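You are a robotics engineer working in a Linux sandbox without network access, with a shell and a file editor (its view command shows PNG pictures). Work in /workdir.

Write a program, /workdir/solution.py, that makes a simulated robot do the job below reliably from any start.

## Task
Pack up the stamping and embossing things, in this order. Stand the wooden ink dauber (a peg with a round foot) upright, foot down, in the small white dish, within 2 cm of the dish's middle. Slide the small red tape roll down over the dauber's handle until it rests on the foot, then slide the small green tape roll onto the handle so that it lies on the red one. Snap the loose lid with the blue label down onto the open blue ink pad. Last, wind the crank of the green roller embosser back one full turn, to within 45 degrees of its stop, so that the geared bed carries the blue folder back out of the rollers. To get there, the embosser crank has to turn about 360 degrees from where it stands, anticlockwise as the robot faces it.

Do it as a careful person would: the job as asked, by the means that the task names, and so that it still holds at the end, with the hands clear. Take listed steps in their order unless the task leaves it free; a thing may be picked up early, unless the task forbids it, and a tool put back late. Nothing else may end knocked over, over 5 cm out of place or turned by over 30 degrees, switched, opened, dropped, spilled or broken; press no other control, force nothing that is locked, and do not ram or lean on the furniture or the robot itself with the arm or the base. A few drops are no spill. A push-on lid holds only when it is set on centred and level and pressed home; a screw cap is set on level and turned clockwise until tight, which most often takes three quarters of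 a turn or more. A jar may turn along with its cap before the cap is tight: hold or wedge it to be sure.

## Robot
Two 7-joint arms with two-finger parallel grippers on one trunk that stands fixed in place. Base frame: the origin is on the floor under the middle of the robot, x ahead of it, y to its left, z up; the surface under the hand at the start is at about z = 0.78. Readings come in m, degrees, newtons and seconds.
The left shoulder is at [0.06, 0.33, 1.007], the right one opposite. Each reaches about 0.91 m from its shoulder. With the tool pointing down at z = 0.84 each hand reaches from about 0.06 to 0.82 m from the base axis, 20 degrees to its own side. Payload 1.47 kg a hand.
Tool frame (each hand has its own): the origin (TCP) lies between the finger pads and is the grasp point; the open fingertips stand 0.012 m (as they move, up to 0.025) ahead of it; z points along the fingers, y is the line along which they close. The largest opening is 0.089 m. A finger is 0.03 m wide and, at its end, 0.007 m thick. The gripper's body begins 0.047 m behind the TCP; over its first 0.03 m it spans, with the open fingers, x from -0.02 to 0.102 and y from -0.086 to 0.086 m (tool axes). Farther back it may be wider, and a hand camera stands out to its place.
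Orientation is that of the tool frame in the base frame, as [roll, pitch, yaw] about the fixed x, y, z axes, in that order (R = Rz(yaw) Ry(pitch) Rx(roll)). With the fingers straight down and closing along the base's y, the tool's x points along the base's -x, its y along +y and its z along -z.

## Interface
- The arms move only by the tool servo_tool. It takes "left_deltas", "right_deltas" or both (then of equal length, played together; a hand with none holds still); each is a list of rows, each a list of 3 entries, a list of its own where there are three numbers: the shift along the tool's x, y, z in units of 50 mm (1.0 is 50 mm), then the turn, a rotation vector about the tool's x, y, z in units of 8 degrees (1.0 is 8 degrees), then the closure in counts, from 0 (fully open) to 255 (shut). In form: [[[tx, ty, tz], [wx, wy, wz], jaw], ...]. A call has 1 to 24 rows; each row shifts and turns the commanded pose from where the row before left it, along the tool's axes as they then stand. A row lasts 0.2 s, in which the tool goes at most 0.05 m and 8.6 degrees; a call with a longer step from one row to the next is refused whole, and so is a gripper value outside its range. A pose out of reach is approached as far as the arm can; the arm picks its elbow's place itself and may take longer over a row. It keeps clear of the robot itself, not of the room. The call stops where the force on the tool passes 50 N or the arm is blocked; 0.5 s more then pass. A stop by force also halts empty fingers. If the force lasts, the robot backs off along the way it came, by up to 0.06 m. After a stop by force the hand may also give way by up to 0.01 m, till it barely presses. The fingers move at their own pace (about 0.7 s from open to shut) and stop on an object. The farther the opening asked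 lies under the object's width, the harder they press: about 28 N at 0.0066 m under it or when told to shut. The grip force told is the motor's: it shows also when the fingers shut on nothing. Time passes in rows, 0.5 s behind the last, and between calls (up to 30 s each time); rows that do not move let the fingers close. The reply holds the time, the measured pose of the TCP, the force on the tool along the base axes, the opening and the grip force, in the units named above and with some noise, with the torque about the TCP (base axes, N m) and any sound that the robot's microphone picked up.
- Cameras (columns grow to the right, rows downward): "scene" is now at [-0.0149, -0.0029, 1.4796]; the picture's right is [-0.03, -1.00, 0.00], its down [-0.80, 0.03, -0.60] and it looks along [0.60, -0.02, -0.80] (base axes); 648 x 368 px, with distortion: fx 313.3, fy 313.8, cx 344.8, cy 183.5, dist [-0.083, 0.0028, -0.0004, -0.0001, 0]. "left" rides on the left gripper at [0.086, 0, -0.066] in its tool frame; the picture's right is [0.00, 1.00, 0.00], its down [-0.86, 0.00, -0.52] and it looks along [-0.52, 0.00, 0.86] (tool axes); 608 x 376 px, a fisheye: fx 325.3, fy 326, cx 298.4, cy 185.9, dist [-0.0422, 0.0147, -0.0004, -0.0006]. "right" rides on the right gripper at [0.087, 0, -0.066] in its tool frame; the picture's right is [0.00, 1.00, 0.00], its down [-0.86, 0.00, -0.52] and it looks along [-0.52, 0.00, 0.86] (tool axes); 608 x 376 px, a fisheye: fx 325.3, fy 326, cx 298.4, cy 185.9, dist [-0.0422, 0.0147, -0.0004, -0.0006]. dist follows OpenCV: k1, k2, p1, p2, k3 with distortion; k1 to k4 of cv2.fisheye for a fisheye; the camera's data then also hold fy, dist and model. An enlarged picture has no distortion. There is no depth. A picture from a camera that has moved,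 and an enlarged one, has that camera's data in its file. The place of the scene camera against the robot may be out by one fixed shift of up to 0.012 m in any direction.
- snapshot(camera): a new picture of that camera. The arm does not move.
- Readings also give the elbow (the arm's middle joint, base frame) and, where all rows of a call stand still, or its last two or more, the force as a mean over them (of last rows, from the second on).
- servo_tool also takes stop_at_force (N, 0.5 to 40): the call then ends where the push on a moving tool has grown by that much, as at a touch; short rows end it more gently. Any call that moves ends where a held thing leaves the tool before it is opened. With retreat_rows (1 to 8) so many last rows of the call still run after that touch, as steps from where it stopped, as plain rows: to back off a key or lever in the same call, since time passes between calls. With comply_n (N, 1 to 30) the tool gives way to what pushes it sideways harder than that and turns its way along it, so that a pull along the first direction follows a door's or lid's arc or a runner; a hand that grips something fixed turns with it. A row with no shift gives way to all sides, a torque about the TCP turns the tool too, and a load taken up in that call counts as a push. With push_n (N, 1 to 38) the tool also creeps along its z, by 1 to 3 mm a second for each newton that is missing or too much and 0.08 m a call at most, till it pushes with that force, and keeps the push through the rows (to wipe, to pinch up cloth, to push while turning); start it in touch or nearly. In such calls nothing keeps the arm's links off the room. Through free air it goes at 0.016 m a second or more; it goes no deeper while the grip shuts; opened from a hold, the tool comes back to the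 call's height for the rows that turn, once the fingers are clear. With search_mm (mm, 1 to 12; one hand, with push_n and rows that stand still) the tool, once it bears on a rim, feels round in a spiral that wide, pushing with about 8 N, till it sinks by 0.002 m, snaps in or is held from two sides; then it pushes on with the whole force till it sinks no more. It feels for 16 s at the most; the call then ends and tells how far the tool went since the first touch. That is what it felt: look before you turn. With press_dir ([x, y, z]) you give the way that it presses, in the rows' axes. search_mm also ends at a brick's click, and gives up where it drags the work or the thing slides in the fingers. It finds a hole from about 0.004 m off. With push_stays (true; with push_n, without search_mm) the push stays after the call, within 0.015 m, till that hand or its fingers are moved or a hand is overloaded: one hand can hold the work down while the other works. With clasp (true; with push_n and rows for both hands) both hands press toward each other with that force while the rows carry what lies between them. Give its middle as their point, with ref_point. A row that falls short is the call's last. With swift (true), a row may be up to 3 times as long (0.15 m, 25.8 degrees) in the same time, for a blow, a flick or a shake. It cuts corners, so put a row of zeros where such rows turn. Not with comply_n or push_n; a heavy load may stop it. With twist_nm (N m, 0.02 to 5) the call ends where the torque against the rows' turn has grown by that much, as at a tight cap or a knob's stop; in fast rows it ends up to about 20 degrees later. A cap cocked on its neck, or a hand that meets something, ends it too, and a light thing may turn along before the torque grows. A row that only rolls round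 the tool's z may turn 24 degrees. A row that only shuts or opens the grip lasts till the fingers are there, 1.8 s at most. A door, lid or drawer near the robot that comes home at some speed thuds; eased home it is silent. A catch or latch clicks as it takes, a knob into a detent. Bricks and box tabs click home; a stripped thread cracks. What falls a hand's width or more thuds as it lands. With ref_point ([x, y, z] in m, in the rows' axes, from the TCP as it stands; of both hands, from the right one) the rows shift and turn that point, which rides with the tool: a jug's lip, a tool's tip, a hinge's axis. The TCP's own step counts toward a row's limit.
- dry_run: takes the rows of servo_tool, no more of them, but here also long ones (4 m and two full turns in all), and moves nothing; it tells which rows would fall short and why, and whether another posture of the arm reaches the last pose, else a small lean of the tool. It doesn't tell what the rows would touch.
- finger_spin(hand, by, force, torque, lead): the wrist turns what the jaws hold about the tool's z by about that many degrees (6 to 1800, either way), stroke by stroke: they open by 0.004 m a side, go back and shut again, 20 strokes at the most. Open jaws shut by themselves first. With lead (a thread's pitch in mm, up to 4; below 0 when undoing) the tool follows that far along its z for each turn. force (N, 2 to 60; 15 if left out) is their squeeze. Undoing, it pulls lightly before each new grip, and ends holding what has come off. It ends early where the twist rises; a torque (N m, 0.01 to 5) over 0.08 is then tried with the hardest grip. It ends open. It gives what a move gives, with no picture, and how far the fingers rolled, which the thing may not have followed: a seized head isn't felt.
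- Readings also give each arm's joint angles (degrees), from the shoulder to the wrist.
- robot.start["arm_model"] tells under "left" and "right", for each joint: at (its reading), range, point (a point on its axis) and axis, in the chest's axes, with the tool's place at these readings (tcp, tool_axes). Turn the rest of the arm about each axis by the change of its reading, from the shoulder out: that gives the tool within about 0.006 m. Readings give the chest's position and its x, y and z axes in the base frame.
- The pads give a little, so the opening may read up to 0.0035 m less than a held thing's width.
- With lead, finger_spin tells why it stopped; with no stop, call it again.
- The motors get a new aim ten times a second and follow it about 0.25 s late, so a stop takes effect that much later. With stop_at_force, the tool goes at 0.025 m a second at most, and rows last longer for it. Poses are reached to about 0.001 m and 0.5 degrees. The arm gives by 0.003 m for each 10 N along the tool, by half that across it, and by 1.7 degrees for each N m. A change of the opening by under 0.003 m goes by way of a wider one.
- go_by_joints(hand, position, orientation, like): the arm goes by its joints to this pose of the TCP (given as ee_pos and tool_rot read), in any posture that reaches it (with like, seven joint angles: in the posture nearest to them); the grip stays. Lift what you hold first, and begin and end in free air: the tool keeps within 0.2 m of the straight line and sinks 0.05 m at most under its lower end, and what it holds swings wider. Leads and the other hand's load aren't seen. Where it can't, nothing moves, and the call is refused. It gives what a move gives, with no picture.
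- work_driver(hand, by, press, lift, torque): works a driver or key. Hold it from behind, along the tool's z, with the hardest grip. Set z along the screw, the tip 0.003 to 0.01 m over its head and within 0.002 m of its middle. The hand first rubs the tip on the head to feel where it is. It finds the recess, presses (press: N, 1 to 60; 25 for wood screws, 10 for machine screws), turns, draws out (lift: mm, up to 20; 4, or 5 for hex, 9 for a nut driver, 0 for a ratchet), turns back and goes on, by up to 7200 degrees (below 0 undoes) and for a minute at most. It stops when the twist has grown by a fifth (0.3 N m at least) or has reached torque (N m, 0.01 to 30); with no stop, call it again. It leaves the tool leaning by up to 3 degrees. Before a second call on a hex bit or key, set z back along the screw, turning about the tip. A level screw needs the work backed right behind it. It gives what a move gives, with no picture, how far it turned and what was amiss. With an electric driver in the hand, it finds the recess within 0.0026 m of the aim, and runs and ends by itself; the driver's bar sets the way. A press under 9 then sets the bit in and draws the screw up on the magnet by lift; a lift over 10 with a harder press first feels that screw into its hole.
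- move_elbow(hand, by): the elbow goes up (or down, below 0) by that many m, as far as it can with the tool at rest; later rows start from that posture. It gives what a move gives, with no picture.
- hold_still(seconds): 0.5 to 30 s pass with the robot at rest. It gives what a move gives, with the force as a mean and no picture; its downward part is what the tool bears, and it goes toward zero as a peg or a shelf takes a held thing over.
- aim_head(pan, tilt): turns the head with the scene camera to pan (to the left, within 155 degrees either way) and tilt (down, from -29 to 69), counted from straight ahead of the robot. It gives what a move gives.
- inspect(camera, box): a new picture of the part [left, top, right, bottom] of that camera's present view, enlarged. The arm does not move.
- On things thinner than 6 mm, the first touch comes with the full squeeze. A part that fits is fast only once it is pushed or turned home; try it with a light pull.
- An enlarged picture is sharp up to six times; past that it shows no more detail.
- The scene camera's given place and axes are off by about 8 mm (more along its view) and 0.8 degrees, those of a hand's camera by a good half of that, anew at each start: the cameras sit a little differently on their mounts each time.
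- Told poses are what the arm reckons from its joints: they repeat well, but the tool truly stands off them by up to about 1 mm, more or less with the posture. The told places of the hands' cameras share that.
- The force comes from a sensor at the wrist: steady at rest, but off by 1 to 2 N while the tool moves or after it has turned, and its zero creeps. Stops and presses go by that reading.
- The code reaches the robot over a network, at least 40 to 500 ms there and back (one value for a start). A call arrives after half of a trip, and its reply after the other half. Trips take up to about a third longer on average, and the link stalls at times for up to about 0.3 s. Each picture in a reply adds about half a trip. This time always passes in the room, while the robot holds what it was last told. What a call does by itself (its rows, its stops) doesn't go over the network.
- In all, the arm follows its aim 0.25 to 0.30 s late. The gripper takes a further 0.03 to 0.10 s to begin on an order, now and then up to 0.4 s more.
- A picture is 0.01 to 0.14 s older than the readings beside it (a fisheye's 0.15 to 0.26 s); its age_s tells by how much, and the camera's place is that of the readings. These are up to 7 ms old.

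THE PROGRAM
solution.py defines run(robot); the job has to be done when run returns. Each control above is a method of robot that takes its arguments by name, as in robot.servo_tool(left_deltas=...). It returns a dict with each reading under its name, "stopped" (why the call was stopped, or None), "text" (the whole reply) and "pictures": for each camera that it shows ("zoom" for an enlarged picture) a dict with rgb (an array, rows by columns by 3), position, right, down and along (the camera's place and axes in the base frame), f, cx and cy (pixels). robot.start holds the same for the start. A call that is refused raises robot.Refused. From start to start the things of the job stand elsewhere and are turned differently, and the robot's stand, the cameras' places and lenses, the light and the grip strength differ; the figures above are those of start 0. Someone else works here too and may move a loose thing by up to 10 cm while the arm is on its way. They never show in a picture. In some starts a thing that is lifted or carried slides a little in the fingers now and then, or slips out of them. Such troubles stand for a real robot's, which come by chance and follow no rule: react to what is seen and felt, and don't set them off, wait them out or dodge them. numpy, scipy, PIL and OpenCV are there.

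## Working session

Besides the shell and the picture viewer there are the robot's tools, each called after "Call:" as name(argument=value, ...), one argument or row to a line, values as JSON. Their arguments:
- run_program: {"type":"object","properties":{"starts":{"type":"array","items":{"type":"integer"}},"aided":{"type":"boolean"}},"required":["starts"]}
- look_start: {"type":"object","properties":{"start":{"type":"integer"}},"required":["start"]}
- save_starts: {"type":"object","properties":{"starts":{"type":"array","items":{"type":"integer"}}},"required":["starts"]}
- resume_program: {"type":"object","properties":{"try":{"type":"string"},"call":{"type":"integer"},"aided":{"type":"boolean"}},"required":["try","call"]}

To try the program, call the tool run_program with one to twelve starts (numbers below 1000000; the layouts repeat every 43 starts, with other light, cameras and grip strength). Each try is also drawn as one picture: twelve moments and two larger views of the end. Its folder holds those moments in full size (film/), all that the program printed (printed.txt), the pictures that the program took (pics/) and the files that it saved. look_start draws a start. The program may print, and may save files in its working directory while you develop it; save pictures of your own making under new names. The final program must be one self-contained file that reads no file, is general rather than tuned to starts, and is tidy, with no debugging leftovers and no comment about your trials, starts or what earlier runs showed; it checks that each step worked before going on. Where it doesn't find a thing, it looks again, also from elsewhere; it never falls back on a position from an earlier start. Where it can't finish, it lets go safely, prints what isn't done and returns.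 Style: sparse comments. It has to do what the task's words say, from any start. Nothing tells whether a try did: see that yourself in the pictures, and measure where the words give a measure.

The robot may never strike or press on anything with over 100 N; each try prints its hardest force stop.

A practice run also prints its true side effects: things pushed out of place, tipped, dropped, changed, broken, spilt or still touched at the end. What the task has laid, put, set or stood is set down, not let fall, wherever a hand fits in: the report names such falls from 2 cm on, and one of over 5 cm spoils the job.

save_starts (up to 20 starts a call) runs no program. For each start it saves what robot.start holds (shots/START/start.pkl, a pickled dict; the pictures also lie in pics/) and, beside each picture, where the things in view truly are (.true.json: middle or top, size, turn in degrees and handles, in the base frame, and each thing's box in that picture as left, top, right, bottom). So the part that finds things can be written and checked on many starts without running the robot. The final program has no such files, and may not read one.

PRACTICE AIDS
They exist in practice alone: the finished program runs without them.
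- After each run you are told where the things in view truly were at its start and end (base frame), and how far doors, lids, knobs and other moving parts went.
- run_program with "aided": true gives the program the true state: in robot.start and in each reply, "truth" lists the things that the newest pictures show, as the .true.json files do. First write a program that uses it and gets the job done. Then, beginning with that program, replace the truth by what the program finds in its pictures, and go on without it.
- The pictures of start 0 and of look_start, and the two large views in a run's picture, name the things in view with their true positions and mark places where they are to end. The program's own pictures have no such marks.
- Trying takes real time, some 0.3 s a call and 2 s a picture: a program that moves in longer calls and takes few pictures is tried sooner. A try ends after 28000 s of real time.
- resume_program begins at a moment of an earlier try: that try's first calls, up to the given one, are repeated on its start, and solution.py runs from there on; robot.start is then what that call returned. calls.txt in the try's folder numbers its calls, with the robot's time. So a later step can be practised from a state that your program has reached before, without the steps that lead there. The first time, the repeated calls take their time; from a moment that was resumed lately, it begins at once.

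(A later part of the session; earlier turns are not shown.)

```bash
cd /workdir; cat solution.py
```

```text
"""Packs up the stamping bench: dauber, two tape rolls, ink pad lid and embosser crank."""
from collections import Counter
from contextlib import suppress
from dataclasses import dataclass, replace
from itertools import takewhile

import cv2
import numpy as np
from scipy.ndimage import gaussian_filter1d, map_coordinates
from scipy.optimize import least_squares
from scipy.spatial.transform import Rotation

TABLE = 0.78
X, Y, Z = np.eye(3)


class Setback(Exception):
    """A step did not go as planned and has to be tried again."""


# ---------------------------------------------------------------- geometry

def turn(axis, degrees):
    return Rotation.from_rotvec(np.radians(degrees) * axis / np.linalg.norm(axis)).as_matrix()


def pose(at=(0, 0, 0), axes=np.eye(3)):
    frame = np.eye(4)
    frame[:3, :3], frame[:3, 3] = axes, at
    return frame


def carry(frame, points):
    return np.asarray(points) @ frame[:3, :3].T + frame[:3, 3]


def shifted(frame, by):
    return pose(by) @ frame


def at_height(frame, z):
    return shifted(frame, (z - frame[2, 3]) * Z)


def turned(frame, rotation, about):
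    return pose(about - rotation @ about, rotation) @ frame


def tilt(frame):
    return np.degrees(np.arccos(np.clip(frame[2, 2], -1, 1)))


def levelled(frame):
    """The frame, turned the shortest way until its z axis stands up."""
    rotation = Rotation.align_vectors([Z], [frame[:3, 2]])[0].as_matrix()
    return turned(frame, rotation, frame[:3, 3])


def heading(vector):
    return np.degrees(np.arctan2(vector[1], vector[0]))


def wrap(angle, period=360):
    return (angle + period / 2) % period - period / 2


def apart(one, other):
    return np.linalg.norm(one[:2, 3] - other[:2, 3])


def tool_axes(bearing, lean=0):
    """Fingers down, camera toward the bearing; a lean swings the fingers that way."""
    return turn(Z, bearing) @ turn(Y, -lean) @ np.diag([1.0, -1, -1])


# ---------------------------------------------------------------- the things

def lathe(*profile):
    """Points of a turned part, from (radius, height) pairs in mm."""
    angles = np.linspace(0, 2 * np.pi, 48, endpoint=False)
    rings = [np.c_[r * np.cos(angles), r * np.sin(angles), np.full(48, z)] for r, z in profile]
    return np.vstack(rings) / 1000


def block(xs, ys, zs, edge=0):
    """Points of a box with rounded edges, from its bounds in mm."""
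    ball = np.array([[x, y, z] for x in (-1, 0, 1) for y in (-1, 0, 1) for z in (-1, 0, 1) if x or y or z])
    ball = edge * ball / np.linalg.norm(ball, axis=1, keepdims=True) if edge else np.zeros((1, 3))
    inner = [(low + edge, high - edge) for low, high in (xs, ys, zs)]
    return np.vstack([ball + (x, y, z) for x in inner[0] for y in inner[1] for z in inner[2]]) / 1000


def resting(headings, tipped=0, height=0):
    return [pose((0, 0, TABLE + height), turn(Z, h) @ turn(Y, tipped)) for h in headings]


@dataclass(frozen=True, eq=False)
class Thing:
    name: str
    tint: tuple           # log(red/green) and log(blue/green), less those of the bench's wood
    spread: tuple         # how much paler, stronger or off in hue the tint may be
    parts: list           # the convex parts that show the tint; the origin is the base's middle
    rests: list           # the ways in which it can lie on the bench
    width: float = 0      # between the fingers
    tips: float = 0       # height of the fingertips above its base when it is held
    lettered: bool = None
    casing: list = ()     # parts of another tint
    bare: float = 1       # the share of its outline that stands out from what is behind
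    gloss: float = 1      # above this height glare may take its tint away

    @property
    def middle(self):
        points = np.vstack(self.parts)
        return (points.min(axis=0) + points.max(axis=0)) / 2

    @property
    def body(self):
        return np.vstack([*self.parts, *self.casing])

    @property
    def round(self):
        return self.lettered is None


DISH_FLOOR, DAUBER_FOOT, ROLL_HEIGHT, PAD_RIM = 0.004, 0.014, 0.02, 0.008
CRANK_HUB, CRANK_RADIUS, CRANK_GRIP = np.array([-0.016, 0, 0.096]), 0.066, -0.065

WOOD_KNOB = lathe((7.8, 40), (11.55, 62), (5.9, 72))
DAUBER = Thing("dauber", (0.095, -0.155), (0.09, 0.3, 0.09),
               [lathe((16.6, 8.3), (16.6, 13), (5.5, 16)), lathe((5.5, 16), (7.8, 40)), WOOD_KNOB],
               resting([0]) + resting(range(0, 360, 15), 96, 0.018), 0.0226, 0.041,
               casing=[lathe((16, 0))], bare=0.85, gloss=0.069)
PROPPED_DAUBER = replace(DAUBER, rests=resting(range(0, 360, 15), 122, 0.044) + resting(range(0, 360, 15), 70, 0.018))
KNOB = replace(DAUBER, name="dauber's knob", parts=[WOOD_KNOB], rests=[], bare=0.75)
RED = Thing("red roll", (0.8, 0.08), (0.42, 2, 0.25), [lathe((23.5, 0), (23.5, 19.7))],
            resting([0]) + resting(range(0, 180, 15), 90, 0.0235), 0.0475, 0.004)
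GREEN = replace(RED, name="green roll", tint=(-0.62, -0.22), spread=(0.34, 2, 0.22))
DISH = Thing("dish", (-0.1, 0.18), (0.1, 0.1, 0.07), [lathe((49.5, 27.5), (47, 16), (39, 6))], resting([0]),
             bare=0.9)
LID = Thing("lid", (-0.7, 0.38), (0.42, 3, 0.25), [block((-32, 32), (-22, 22), (10, 10))],
            resting(range(0, 180, 15)), 0.056, 0.0027, True, [block((-38, 38), (-28, 28), (0, 10))])
PAD = replace(LID, name="ink pad", parts=[block((-33, 33), (-23, 23), (7.5, 14), 1.5)], lettered=False)
LID_IN_GLARE = replace(LID, tint=(-0.2, 0.2), spread=(0.15, 3, 0.15), parts=[block((-38, 38), (-28, 28), (5, 10), 2)])
EMBOSSER = Thing("embosser", (-0.35, 0.15), (0.16, 0.2, 0.1),
                 [block((0, 28), (-36.5, 36.5), (0, 125.5), 7), block((-10, 80), (-75, 75), (0, 6))],
                 resting(range(-45, 46, 15)), 0.0216, bare=0.5)
# How else a thing may look, and how well that has to fit.
OTHER_LOOKS = {LID: (LID_IN_GLARE, 0.8), DAUBER: (PROPPED_DAUBER, 0.7)}


# ---------------------------------------------------------------- seeing

FLAT, LEVEL, FREE = [0, 1, 5], [0, 1, 2, 5], [0, 1, 2, 3, 4, 5]


def camera_pose(picture):
    axes = np.column_stack([picture["right"], picture["down"], picture["along"]])
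    return pose(picture["position"], Rotation.from_matrix(axes).as_matrix())


def smoothed(picture):
    return cv2.GaussianBlur(picture["rgb"].astype(np.float32), (0, 0), 1.0)


def tints(picture):
    logs = np.log(smoothed(picture) + 4)
    return logs[..., [0, 2]] - logs[..., [1]]


def wood_tint(picture):
    """The commonest warm tint in the middle of a picture of the bench."""
    rows, columns = picture["rgb"].shape[:2]
    middle = tints(picture)[rows // 6:rows * 2 // 3, columns // 6:columns * 5 // 6].reshape(-1, 2)
    warmth = middle[:, 0] - middle[:, 1]
    tint = np.median(middle[warmth > np.percentile(warmth, 75)], axis=0)
    for reach in (0.1, 0.1, 0.06, 0.06):
        tint = np.median(middle[np.linalg.norm(middle - tint, axis=1) < reach], axis=0)
    return tint


def sample(image, pixels):
    return map_coordinates(image, [pixels[..., 1], pixels[..., 0]], order=1, mode="nearest")


def within(polygon, pixels):
    sides, offsets = np.roll(polygon, -1, axis=0) - polygon, pixels[:, None] - polygon
    return (sides[:, 0] * offsets[..., 1] - sides[:, 1] * offsets[..., 0] >= 0).all(axis=1)


class View:
    """An enlarged, undistorted picture with its camera."""

    def __init__(self, picture, wood, mount=np.eye(4)):
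        self.told = camera_pose(picture)
        self.camera = self.told @ mount
        self.focal, self.centre = picture["f"], np.array([picture["cx"], picture["cy"]])
        self.colours, self.tint = list(np.moveaxis(smoothed(picture), 2, 0) / 40), tints(picture) - wood
        self.size = np.array(self.tint.shape[1::-1])
        self.screens = []

    def project(self, points):
        local = (points - self.camera[:3, 3]) @ self.camera[:3, :3]
        return local[..., :2] / np.maximum(local[..., 2:], 0.01) * self.focal + self.centre

    def on_plane(self, pixel, z):
        ray = self.camera[:3, :3] @ np.r_[(pixel - self.centre) / self.focal, 1]
        return self.camera[:3, 3] + ray * (z - self.camera[2, 3]) / min(ray[2], -0.05)

    def scale(self, point):
        return self.focal / max((point - self.camera[:3, 3]) @ self.camera[:3, 2], 0.03)

    def hull(self, points):
        pixels = self.project(points).astype(np.float32)
        order = cv2.convexHull(pixels, returnPoints=False)[:, 0]
        return order, pixels[order]

    def screen(self, points):
        """Notes a convex body that hides what is behind it."""
        self.screens.append(self.hull(points)[1])

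    def shows(self, pixels):
        shown = ((pixels > 3) & (pixels < self.size - 4)).all(axis=1)
        for polygon in self.screens:
            shown &= ~within(polygon, pixels)
        return shown

    def likeness(self, thing):
        """For each pixel, from 0 to 1, how much it has the thing's tint."""
        own = np.array(thing.tint)
        way = own / np.linalg.norm(own)
        along, across = (self.tint - own) @ way, (self.tint - own) @ [-way[1], way[0]]
        paler, stronger, hue = thing.spread
        hue = hue * (1 + np.maximum(along, 0) / np.linalg.norm(own))
        distance = np.hypot(along / np.where(along < 0, paler, stronger), across / hue)
        return np.clip(1.5 - distance, 0, 1).astype(np.float32)


def outline(view, thing, place):
    """Points of the thing on its outline, their pixels and normals, and the share in sight."""
    hulls = [view.hull(carry(place, part)) for part in thing.parts]
    rows = []
    for part, (order, polygon) in zip(thing.parts, hulls):
        sides = np.roll(polygon, -1, axis=0) - polygon
        lengths = np.linalg.norm(sides, axis=1) + 1e-9
        ends = np.cumsum(lengths)
        marks = np.linspace(0, ends[-1], int(np.clip(ends[-1] / 3, 20, 140)), endpoint=False)
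        side = np.searchsorted(ends, marks)
        share = (1 - (ends[side] - marks) / lengths[side])[:, None]
        points = part[order[side]] * (1 - share) + part[np.roll(order, -1)[side]] * share
        pixels = view.project(carry(place, points))
        normals = sides[side][:, ::-1] * [1, -1] / lengths[side, None]
        outer = np.ones(len(marks), bool)
        for _, other in hulls:
            outer &= ~within(other, pixels + 2 * normals)
        rows.append(np.c_[points, pixels, normals][outer])
    rows = np.vstack(rows)
    shown = view.shows(rows[:, 3:5])
    return rows[shown, :3], rows[shown, 3:5], rows[shown, 5:], shown.mean()


def edges(layers, pixels, normals, span):
    """How far along each normal the layers change most from inside to outside, and by how much."""
    blur = max(1.0, span / 4)
    steps = np.arange(-span - 3 * blur, span + 3 * blur, 0.5)
    lines = pixels[:, None] + steps[:, None] * normals[:, None]
    along = (normals[:, ::-1] * [1, -1])[:, None]
    profiles = np.array([np.mean([sample(layer, lines + side * along) for side in (-1.5, 0, 1.5)], axis=0)
                         for layer in layers])
    contrast = profiles[..., steps < -span].mean(axis=2) - profiles[..., steps > span].mean(axis=2)
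    contrast = contrast / (np.linalg.norm(contrast, axis=0) + 1e-9) if len(layers) > 1 else np.ones_like(contrast)
    drop = -gaussian_filter1d(np.sum(profiles * contrast[..., None], axis=0), 2 * blur, axis=1, order=1) * 5 * blur
    peak = np.argmax(np.where(np.abs(steps) <= span, drop, -9), axis=1)
    before, top, after = (drop[np.arange(len(peak)), peak + k] for k in (-1, 0, 1))
    return steps[peak] + 0.25 * np.clip((after - before) / (2 * top - before - after + 1e-9), -2, 2), top


def refine(view, thing, place, free, reach=0.005):
    """Fits the thing's outline to the picture; gives its pose and the share of outline that fits."""
    likeness = view.likeness(thing)
    scale = view.scale(carry(place, thing.middle))

    def nudged(start, step):
        full = np.zeros(6)
        full[free] = step
        rotation = Rotation.from_rotvec(full[3:] / 30).as_matrix()
        return shifted(turned(start, rotation, carry(start, thing.middle)), full[:3] / 1000)

    coarse = [([likeness], max(reach * 0.6 ** stage, 0.0015)) for stage in range(5)]
    for layers, distance in coarse + [(view.colours, distance) for distance in (0.002, 0.0015, 0.001, 0.001)]:
        span = max(2.5, distance * scale)
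        points, pixels, normals, share = outline(view, thing, place)
        if share < 0.3:
            return place, 0.0
        offsets, drops = edges(layers, pixels, normals, span)
        clear = (drops > 0.25) & ((points[:, 2] < thing.gloss) | (layers is view.colours))
        if clear.sum() < 12:
            return place, 0.0
        targets = np.sum(pixels * normals, axis=1) + offsets

        def misfit(step):
            moved = view.project(carry(nudged(place, step), points))
            return np.r_[(np.sum(moved * normals, axis=1) - targets)[clear], step * span / 12]

        fit = least_squares(misfit, np.zeros(len(free)), loss="cauchy", f_scale=span / 3, max_nfev=12)
        place = nudged(place, fit.x)
    _, pixels, normals, share = outline(view, thing, place)
    if share < 0.3:
        return place, 0.0
    gap = max(2.0, 0.0015 * scale) * normals
    tinted = sample(likeness, pixels - gap) - sample(likeness, pixels + gap) > 0.4
    sharp = np.abs(edges(view.colours, pixels, normals, span)[0]) < 0.6 * span
    return place, np.mean(tinted & sharp) / thing.bare


def stencil(view, thing, place, shrink, half):
    """A filter that answers to the thing's silhouette, centred on its middle."""
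    mask = np.zeros((2 * half + 1,) * 2, np.uint8)
    middle = view.project(carry(place, thing.middle))
    for part in thing.parts:
        polygon = (view.hull(carry(place, part))[1] - middle) * shrink + half
        cv2.fillConvexPoly(mask, np.round(polygon * 16).astype(np.int32), 1, shift=4)
    band = cv2.dilate(mask, np.ones((7, 7), np.uint8)) - mask
    return (mask / mask.sum() - band / max(band.sum(), 1)).astype(np.float32)


def guesses(view, thing):
    """The likeliest rough poses of the thing on the bench."""
    likeness = view.likeness(thing)
    for polygon in view.screens:
        cv2.fillConvexPoly(likeness, np.round(polygon).astype(np.int32), 0.3)
    _, _, blobs, centres = cv2.connectedComponentsWithStats((likeness > 0.5).astype(np.uint8))
    extent = np.linalg.norm(np.vstack(thing.parts) - thing.middle, axis=1).max()
    found = []
    for blob in 1 + np.argsort(-blobs[1:, cv2.CC_STAT_AREA])[:12]:
        pixels = extent * view.scale(view.on_plane(centres[blob], TABLE + thing.middle[2]))
        if blobs[blob, cv2.CC_STAT_AREA] < 0.2 * pixels ** 2 or pixels < 6:
            continue
        shrink = min(1.0, 20 / pixels)
        corner = np.maximum(blobs[blob, :2] - int(pixels), 0)
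        far = blobs[blob, :2] + blobs[blob, 2:4] + int(pixels)
        crop = cv2.resize(likeness[corner[1]:far[1], corner[0]:far[0]], None, fx=shrink, fy=shrink,
                          interpolation=cv2.INTER_AREA)
        options = []
        for rest in thing.rests:
< truncated lines 345-673 >
...spot, PARK_JOINTS)
        else:
            self.rise(hand)
            hand.go(at_height(spot, max(hand.aim[2, 3], self.safe_height(hand, hand.aim, spot))))

    def stance(self, hand, thing, place, grip, opening):
        """The tool pose with most room round the fingers for having the thing upright at this place."""
        azimuth = hand.azimuth(place)
        swings = np.arange(-105, 106, 15)
        if not thing.round:
            swings = [s for s in wrap(heading(place[:3, 0]) - azimuth + np.array([0, 180])) if abs(s) < 125]
        points = self.obstacles(thing)
        tools = [pose(place[:3, 3], turn(Z, azimuth + s)) @ np.linalg.inv(grip) for s in swings]
        scores = [min(clearance(tool, opening, points), 0.02) - 1e-5 * abs(s) for tool, s in zip(tools, swings)]
        return tools[np.argmax(scores)]

    # Picking and placing

    def approach(self, hand, thing):
        """Brings the open hand over the thing; gives the pose in which to grasp it."""
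        opening = thing.width + 0.026
        grip = pose((thing.tips + fingertips(thing.width)) * Z, tool_axes(0))
        hand.open(opening)
        for _ in range(4):
            last = self.where(thing)
            over = last if tilt(last) < 25 else pose(carry(last, thing.middle))
            aside = (0, 0, 65, -65)[self.misses[thing] % 4]
            self.hover(hand, pose(over[:3, 3], tool_axes(hand.azimuth(over) + aside)) if aside
                       else self.stance(hand, thing, over, grip, opening))
            place = self.sight(hand, thing, FREE)
            grasp = self.stance(hand, thing, place, grip, opening)
            if apart(place, last) < 0.02:
                return grasp, grip
        raise Setback(f"the {thing.name} does not stay put")

    def pick(self, hand, thing, grasp, grip):
        place = self.places[thing]
        self.hover(hand, grasp)
        if hand.feel(grasp, 4):
            half = hand.reading("grip_width") / 2
            self.bumps.append(carry(hand.pose, [(0, y, fingertips(2 * half)) for y in (-half, half)]))
            raise Setback(f"the fingers met something at the {thing.name}")
        hand.go(grasp)
        if apart(self.sight(hand, thing), place) > 0.005:
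            raise Setback(f"the {thing.name} has moved")
        hand.take(thing, grip, levelled(place))

    def check_grip(self, hand):
        """Sees how the load sits in the fingers; gives how far the tool has to turn for it."""
        expected = hand.aim @ hand.grip
        view = hand.look(carry(expected, hand.load.middle), 0.055, past_load=False)
        place, match = refine(view, hand.load, expected, FREE, 0.012)
        if match < 0.5 and hand.load is LID:
            place, match = refine(view, LID_IN_GLARE, expected, FREE, 0.012)
        if match < 0.5:
            raise Setback(f"the {hand.load.name} is not to be seen in the fingers")
        hand.grip = np.linalg.inv(hand.aim) @ place
        return tilt(place)

    def deliver(self, hand):
        """Lines the load up with its seat, looking at both from one side, and sets it down."""
        thing = hand.load
        mark, height = SEATS[thing]
        opening = thing.width + 0.012
        for _ in range(4):
            last = self.where(mark)
            tool = self.stance(hand, thing, at_height(last, TABLE + height), hand.grip, opening)
            self.hover(hand, shifted(tool, -0.035 * turn(Z, heading(tool[:3, 0])) @ X))
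            askew = self.check_grip(hand)
            if apart(self.sight(hand, mark), last) < 0.015 and askew < 6:
                break
        else:
            raise Setback(f"the {thing.name} does not line up with the {mark.name}")
        seat = at_height(self.places[mark], TABLE + height)
        facing = heading((hand.aim @ hand.grip)[:3, 0])
        if not thing.round:
            facing += wrap(heading(seat[:3, 0]) - facing, 180)
        seat = pose(seat[:3, 3], turn(Z, facing))
        tool = seat @ np.linalg.inv(hand.grip)
        self.hover(hand, tool)
        touched = hand.feel(shifted(tool, -0.007 * Z), 4)
        if not hand.holds(thing):
            raise Setback(f"the {thing.name} left the fingers")
        if thing is LID:
            self.press_home(hand)
        elif not touched or hand.pose[2, 3] - tool[2, 3] > 0.005:
            raise Setback(f"the {thing.name} did not come down on its seat")
        self.release(hand, seat)

    def press_home(self, hand):
        for force in (8, 20):
            hand.feel(shifted(hand.aim, -0.012 * Z), force)
            if "snap" in hand.heard:
                return
        raise Setback("the lid did not snap on")

    def release(self, hand, place):
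        hand.open(hand.load.width + 0.012)
        self.places[hand.load], hand.load = place, None
        self.rise(hand)

    def is_seated(self, hand, thing):
        mark, height = SEATS[thing]
        place = self.places[thing]
        if tilt(place) > 10 or abs(place[2, 3] - TABLE - height) > 0.006:
            return False
        if thing is DAUBER:
            self.places[KNOB] = at_height(levelled(place), TABLE + height)
            return apart(place, self.where(DISH)) < 0.05 and apart(place, self.sight(hand, DISH)) < 0.012
        return apart(place, self.where(mark)) < 0.01 and (thing is not LID or "snap" in hand.heard)

    def put(self, hand, thing):
        """One attempt at getting the thing onto its seat; true once it is seen to be there."""
        mark = SEATS[thing][0]
        if not hand.calibrated:
            self.calibrate(hand, LID if hand is self.closer else RED)
        if not hand.load:
            if mark is KNOB and KNOB not in self.places:
                self.put(hand, DAUBER)
                return False
            if mark is not KNOB and not (mark in self.places and mark in self.seen_close):
                self.approach(hand, mark)
                self.places[mark] = at_height(levelled(self.places[mark]), TABLE)
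            grasp, grip = self.approach(hand, thing)
            if self.free_spot is None:
                self.free_spot = self.places[thing]
            if self.is_seated(hand, thing):
                return True
            if tilt(self.places[thing]) > 25 and thing in FALLEN:
                self.stand_up(hand, thing)
                return False
            self.pick(hand, thing, grasp, grip)
        self.deliver(hand)
        return False

    # Putting mishaps right

    def plan_stand_up(self, hand, thing, opening):
        """Where to grasp a fallen thing and where to let it down: upright, or else lying more handily."""
        place = self.places[thing]
        to_move, to_stand, most_lean = FALLEN[thing]

        def grasp_at(along, axes, aside=0):
            pinch = carry(place, along * Z)
            pinch[2] = max(pinch[2] - 0.003, TABLE + 0.0115)
            return pose(pinch - axes @ (aside, 0, fingertips(thing.width) - 0.007), axes)

        bearing = heading(place[:3, 2])
        swing = wrap(bearing - hand.azimuth(place))
        grasp = grasp_at(to_stand, tool_axes(bearing, BACK_LEAN), 0.006)
        cramped = apart(place, self.places[DISH]) < 0.055 or clearance(grasp, opening, self.obstacles(thing)) < 0.002
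        if abs(swing) < 125 and not cramped:
            spot = self.places[DISH] if thing is DAUBER else self.free_spot
            last_axes = tool_axes(hand.azimuth(spot), min(tilt(place) + BACK_LEAN, most_lean))
        else:
            spot, reverse = self.free_spot, abs(swing) > 90
            grasp = grasp_at(to_move, tool_axes(bearing + 180 * reverse))
            last_axes = tool_axes(hand.azimuth(spot) - np.copysign(110, swing) * reverse)
        middle = last_axes @ carry(np.linalg.inv(grasp) @ place, thing.middle)
        return grasp, pose(spot[:3, 3] - middle, last_axes)

    def stand_up(self, hand, thing):
        opening = thing.width + 0.016
        hand.open(opening)
        last = self.places[thing]
        self.hover(hand, self.plan_stand_up(hand, thing, opening)[0])
        place = self.sight(hand, thing, FREE)
        if apart(place, last) > 0.01 or tilt(place) < 25:
            raise Setback(f"the {thing.name} does not lie still")
        grasp, end = self.plan_stand_up(hand, thing, opening)
        self.hover(hand, grasp)
        if hand.feel(grasp, 4) and hand.pose[2, 3] > grasp[2, 3] + 0.005:
            raise Setback(f"the fingers met something at the {thing.name}")
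        hand.take(thing, np.linalg.inv(hand.aim) @ place, place)
        level = self.safe_height(hand, grasp, end)
        try:
            halfway = pose((grasp[:3, 3] + end[:3, 3]) / 2, tool_axes(heading(end[:3, 0])))
            hand.go(*(at_height(tool, level) for tool in (hand.aim, halfway, end)))
        finally:
            if hand.holds(thing):
                hand.feel(at_height(hand.aim, TABLE + 0.02), 4)
                self.release(hand, hand.aim @ hand.grip)

    def put_back(self, hand):
        """Sets the load down where it was picked up."""
        held = levelled(hand.aim @ hand.grip)
        place = shifted(held, hand.source[:3, 3] - held[:3, 3])
        tool = place @ np.linalg.inv(hand.grip)
        self.hover(hand, tool)
        hand.feel(shifted(tool, -0.015 * Z), 4)
        self.release(hand, place)

    def recover(self, hand):
        """Gets the hand back into free air and empty, noting where a lost load has gone."""
        hand.follow([], rest=1)
        if hand.load and hand.holds(hand.load):
            self.put_back(hand)
        if hand.load:
            self.places[hand.load], hand.load = at_height(levelled(hand.aim @ hand.grip), TABLE), None
        if hand.jaw == 255:
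            hand.open(hand.reading("grip_width") + 0.012)
        self.rise(hand)

    # The crank

    def crank_pose(self, angle, back=0):
        """The tool on the crank's handle, leaning so that the wrist stays near one height."""
        embosser = self.places[EMBOSSER]
        handle = CRANK_HUB + turn(-X, angle) @ (-CRANK_RADIUS * Z)
        handle[0] = CRANK_GRIP - back
        axes = tool_axes(heading(embosser[:3, 0]), 63 - 7 * np.cos(np.radians(angle)))
        return pose(carry(embosser, handle) - 0.01 * axes[:, 2], axes)

    def crank_route(self, hand):
        """The way to the embosser, on which the hand leans early to keep the arm under the lamp."""
        way = turn(Z, hand.azimuth(self.places[EMBOSSER])) @ X
        return [at_height(pose(hand.shoulder + reach * way, tool_axes(0, lean)), 0.86)
                for reach, lean in ((0.3, 0), (0.5, 52))]

    def leave_crank(self, hand):
        if tilt(hand.aim) < 150:
            hand.go(*reversed(self.crank_route(hand)))

    def read_crank(self, hand):
        """Looks at the embosser from the front and notes how far its crank has been wound."""
        for _ in range(3):
            last = self.where(EMBOSSER)
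            path = [last @ pose((-0.155, 0, 0.12), tool_axes(0, 65))]
            if tilt(hand.aim) > 150:
                ready, halfway = self.crank_route(hand)
                self.hover(hand, ready)
                hand.go(ready)
                hand.lower_elbow(1.16)
                path.insert(0, halfway)
            hand.go(*path)
            view = hand.look(carry(last, (0, 0, 0.06)), 0.095)
            place, _ = find(view, EMBOSSER, last, LEVEL)
            if place is None:
                self.leave_crank(hand)
                del self.places[EMBOSSER]
                continue
            self.places[EMBOSSER] = at_height(place, TABLE)
            if apart(place, last) < 0.01:
                angle = crank_angle(view, place)
                if self.crank_start is None:
                    self.crank_start = angle
                self.wound += wrap(angle - self.crank_start - self.wound)
                return
        raise Setback("the embosser is not to be seen clearly")

    def wind(self, hand):
        """One attempt at winding the crank; true once it is seen to be nearly a full turn back."""
        self.read_crank(hand)
        if self.wound > CRANK_ENOUGH:
            return True
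        hand.open(0.05)
        hand.go(self.crank_pose(self.crank_start + self.wound, back=0.05))
        try:
            if hand.feel(self.crank_pose(self.crank_start + self.wound), 8):
                raise Setback("the fingers met something at the crank")
            hand.open(0)
            if not hand.holds(EMBOSSER):
                raise Setback("the fingers missed the crank's handle")
            hand.open(hand.reading("grip_width") - CRANK_SQUEEZE)
            self.turn_crank(hand)
        finally:
            hand.open(0.05)
            hand.go(shifted(hand.aim, self.places[EMBOSSER][:3, :3] @ [-0.06, 0, 0.015]))
        return False

    def turn_crank(self, hand):
        angles = np.arange(CRANK_TURN, self.wound, -5)[::-1]
        for first in range(0, len(angles), 12):
            stopped = hand.follow([self.crank_pose(self.crank_start + angle) for angle in angles[first:first + 12]],
                                  stop_at_force=20)
            handle = carry(np.linalg.inv(self.places[EMBOSSER]) @ hand.pose, 0.01 * Z) - CRANK_HUB
            self.wound += wrap(np.degrees(np.arctan2(-handle[1], -handle[2])) - self.crank_start - self.wound)
            if stopped or not hand.holds(EMBOSSER):
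                raise Setback(stopped or "the crank's handle left the fingers")

    # The whole

    def persist(self, hand, attempt):
        """Repeats an attempt until it reports success, a limited number of times."""
        for _ in range(ATTEMPTS):
            try:
                self.park(self.closer if hand is self.stacker else self.stacker)
                if attempt():
                    return True
            except self.troubles as trouble:
                print(f"Setback: {trouble}.")
                with suppress(*self.troubles):
                    self.recover(hand)
        return False

    def work(self):
        """Does the steps in their order; gives those that are left."""
        stacker, closer = self.hands
        steps = [("the dauber in the dish", stacker, lambda: self.put(stacker, DAUBER)),
                 ("the red roll on the dauber", stacker, lambda: self.put(stacker, RED)),
                 ("the green roll on the red one", stacker, lambda: self.put(stacker, GREEN)),
                 ("the lid on the ink pad", closer, lambda: self.put(closer, LID)),
                 ("the crank wound back", closer, lambda: self.wind(closer))]
        with suppress(*self.troubles):
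            self.survey(DAUBER, DISH, RED, GREEN, LID, PAD, EMBOSSER)
        done = list(takewhile(lambda step: self.persist(*step[1:]), steps))
        for hand in self.hands:
            with suppress(*self.troubles):
                self.recover(hand)
        with suppress(*self.troubles):
            self.leave_crank(closer)
        return [name for name, _, _ in steps[len(done):]]


def run(robot):
    left = Job(robot).work()
    print("Not done: " + "; ".join(left) + "." if left else "All steps are done.")
```

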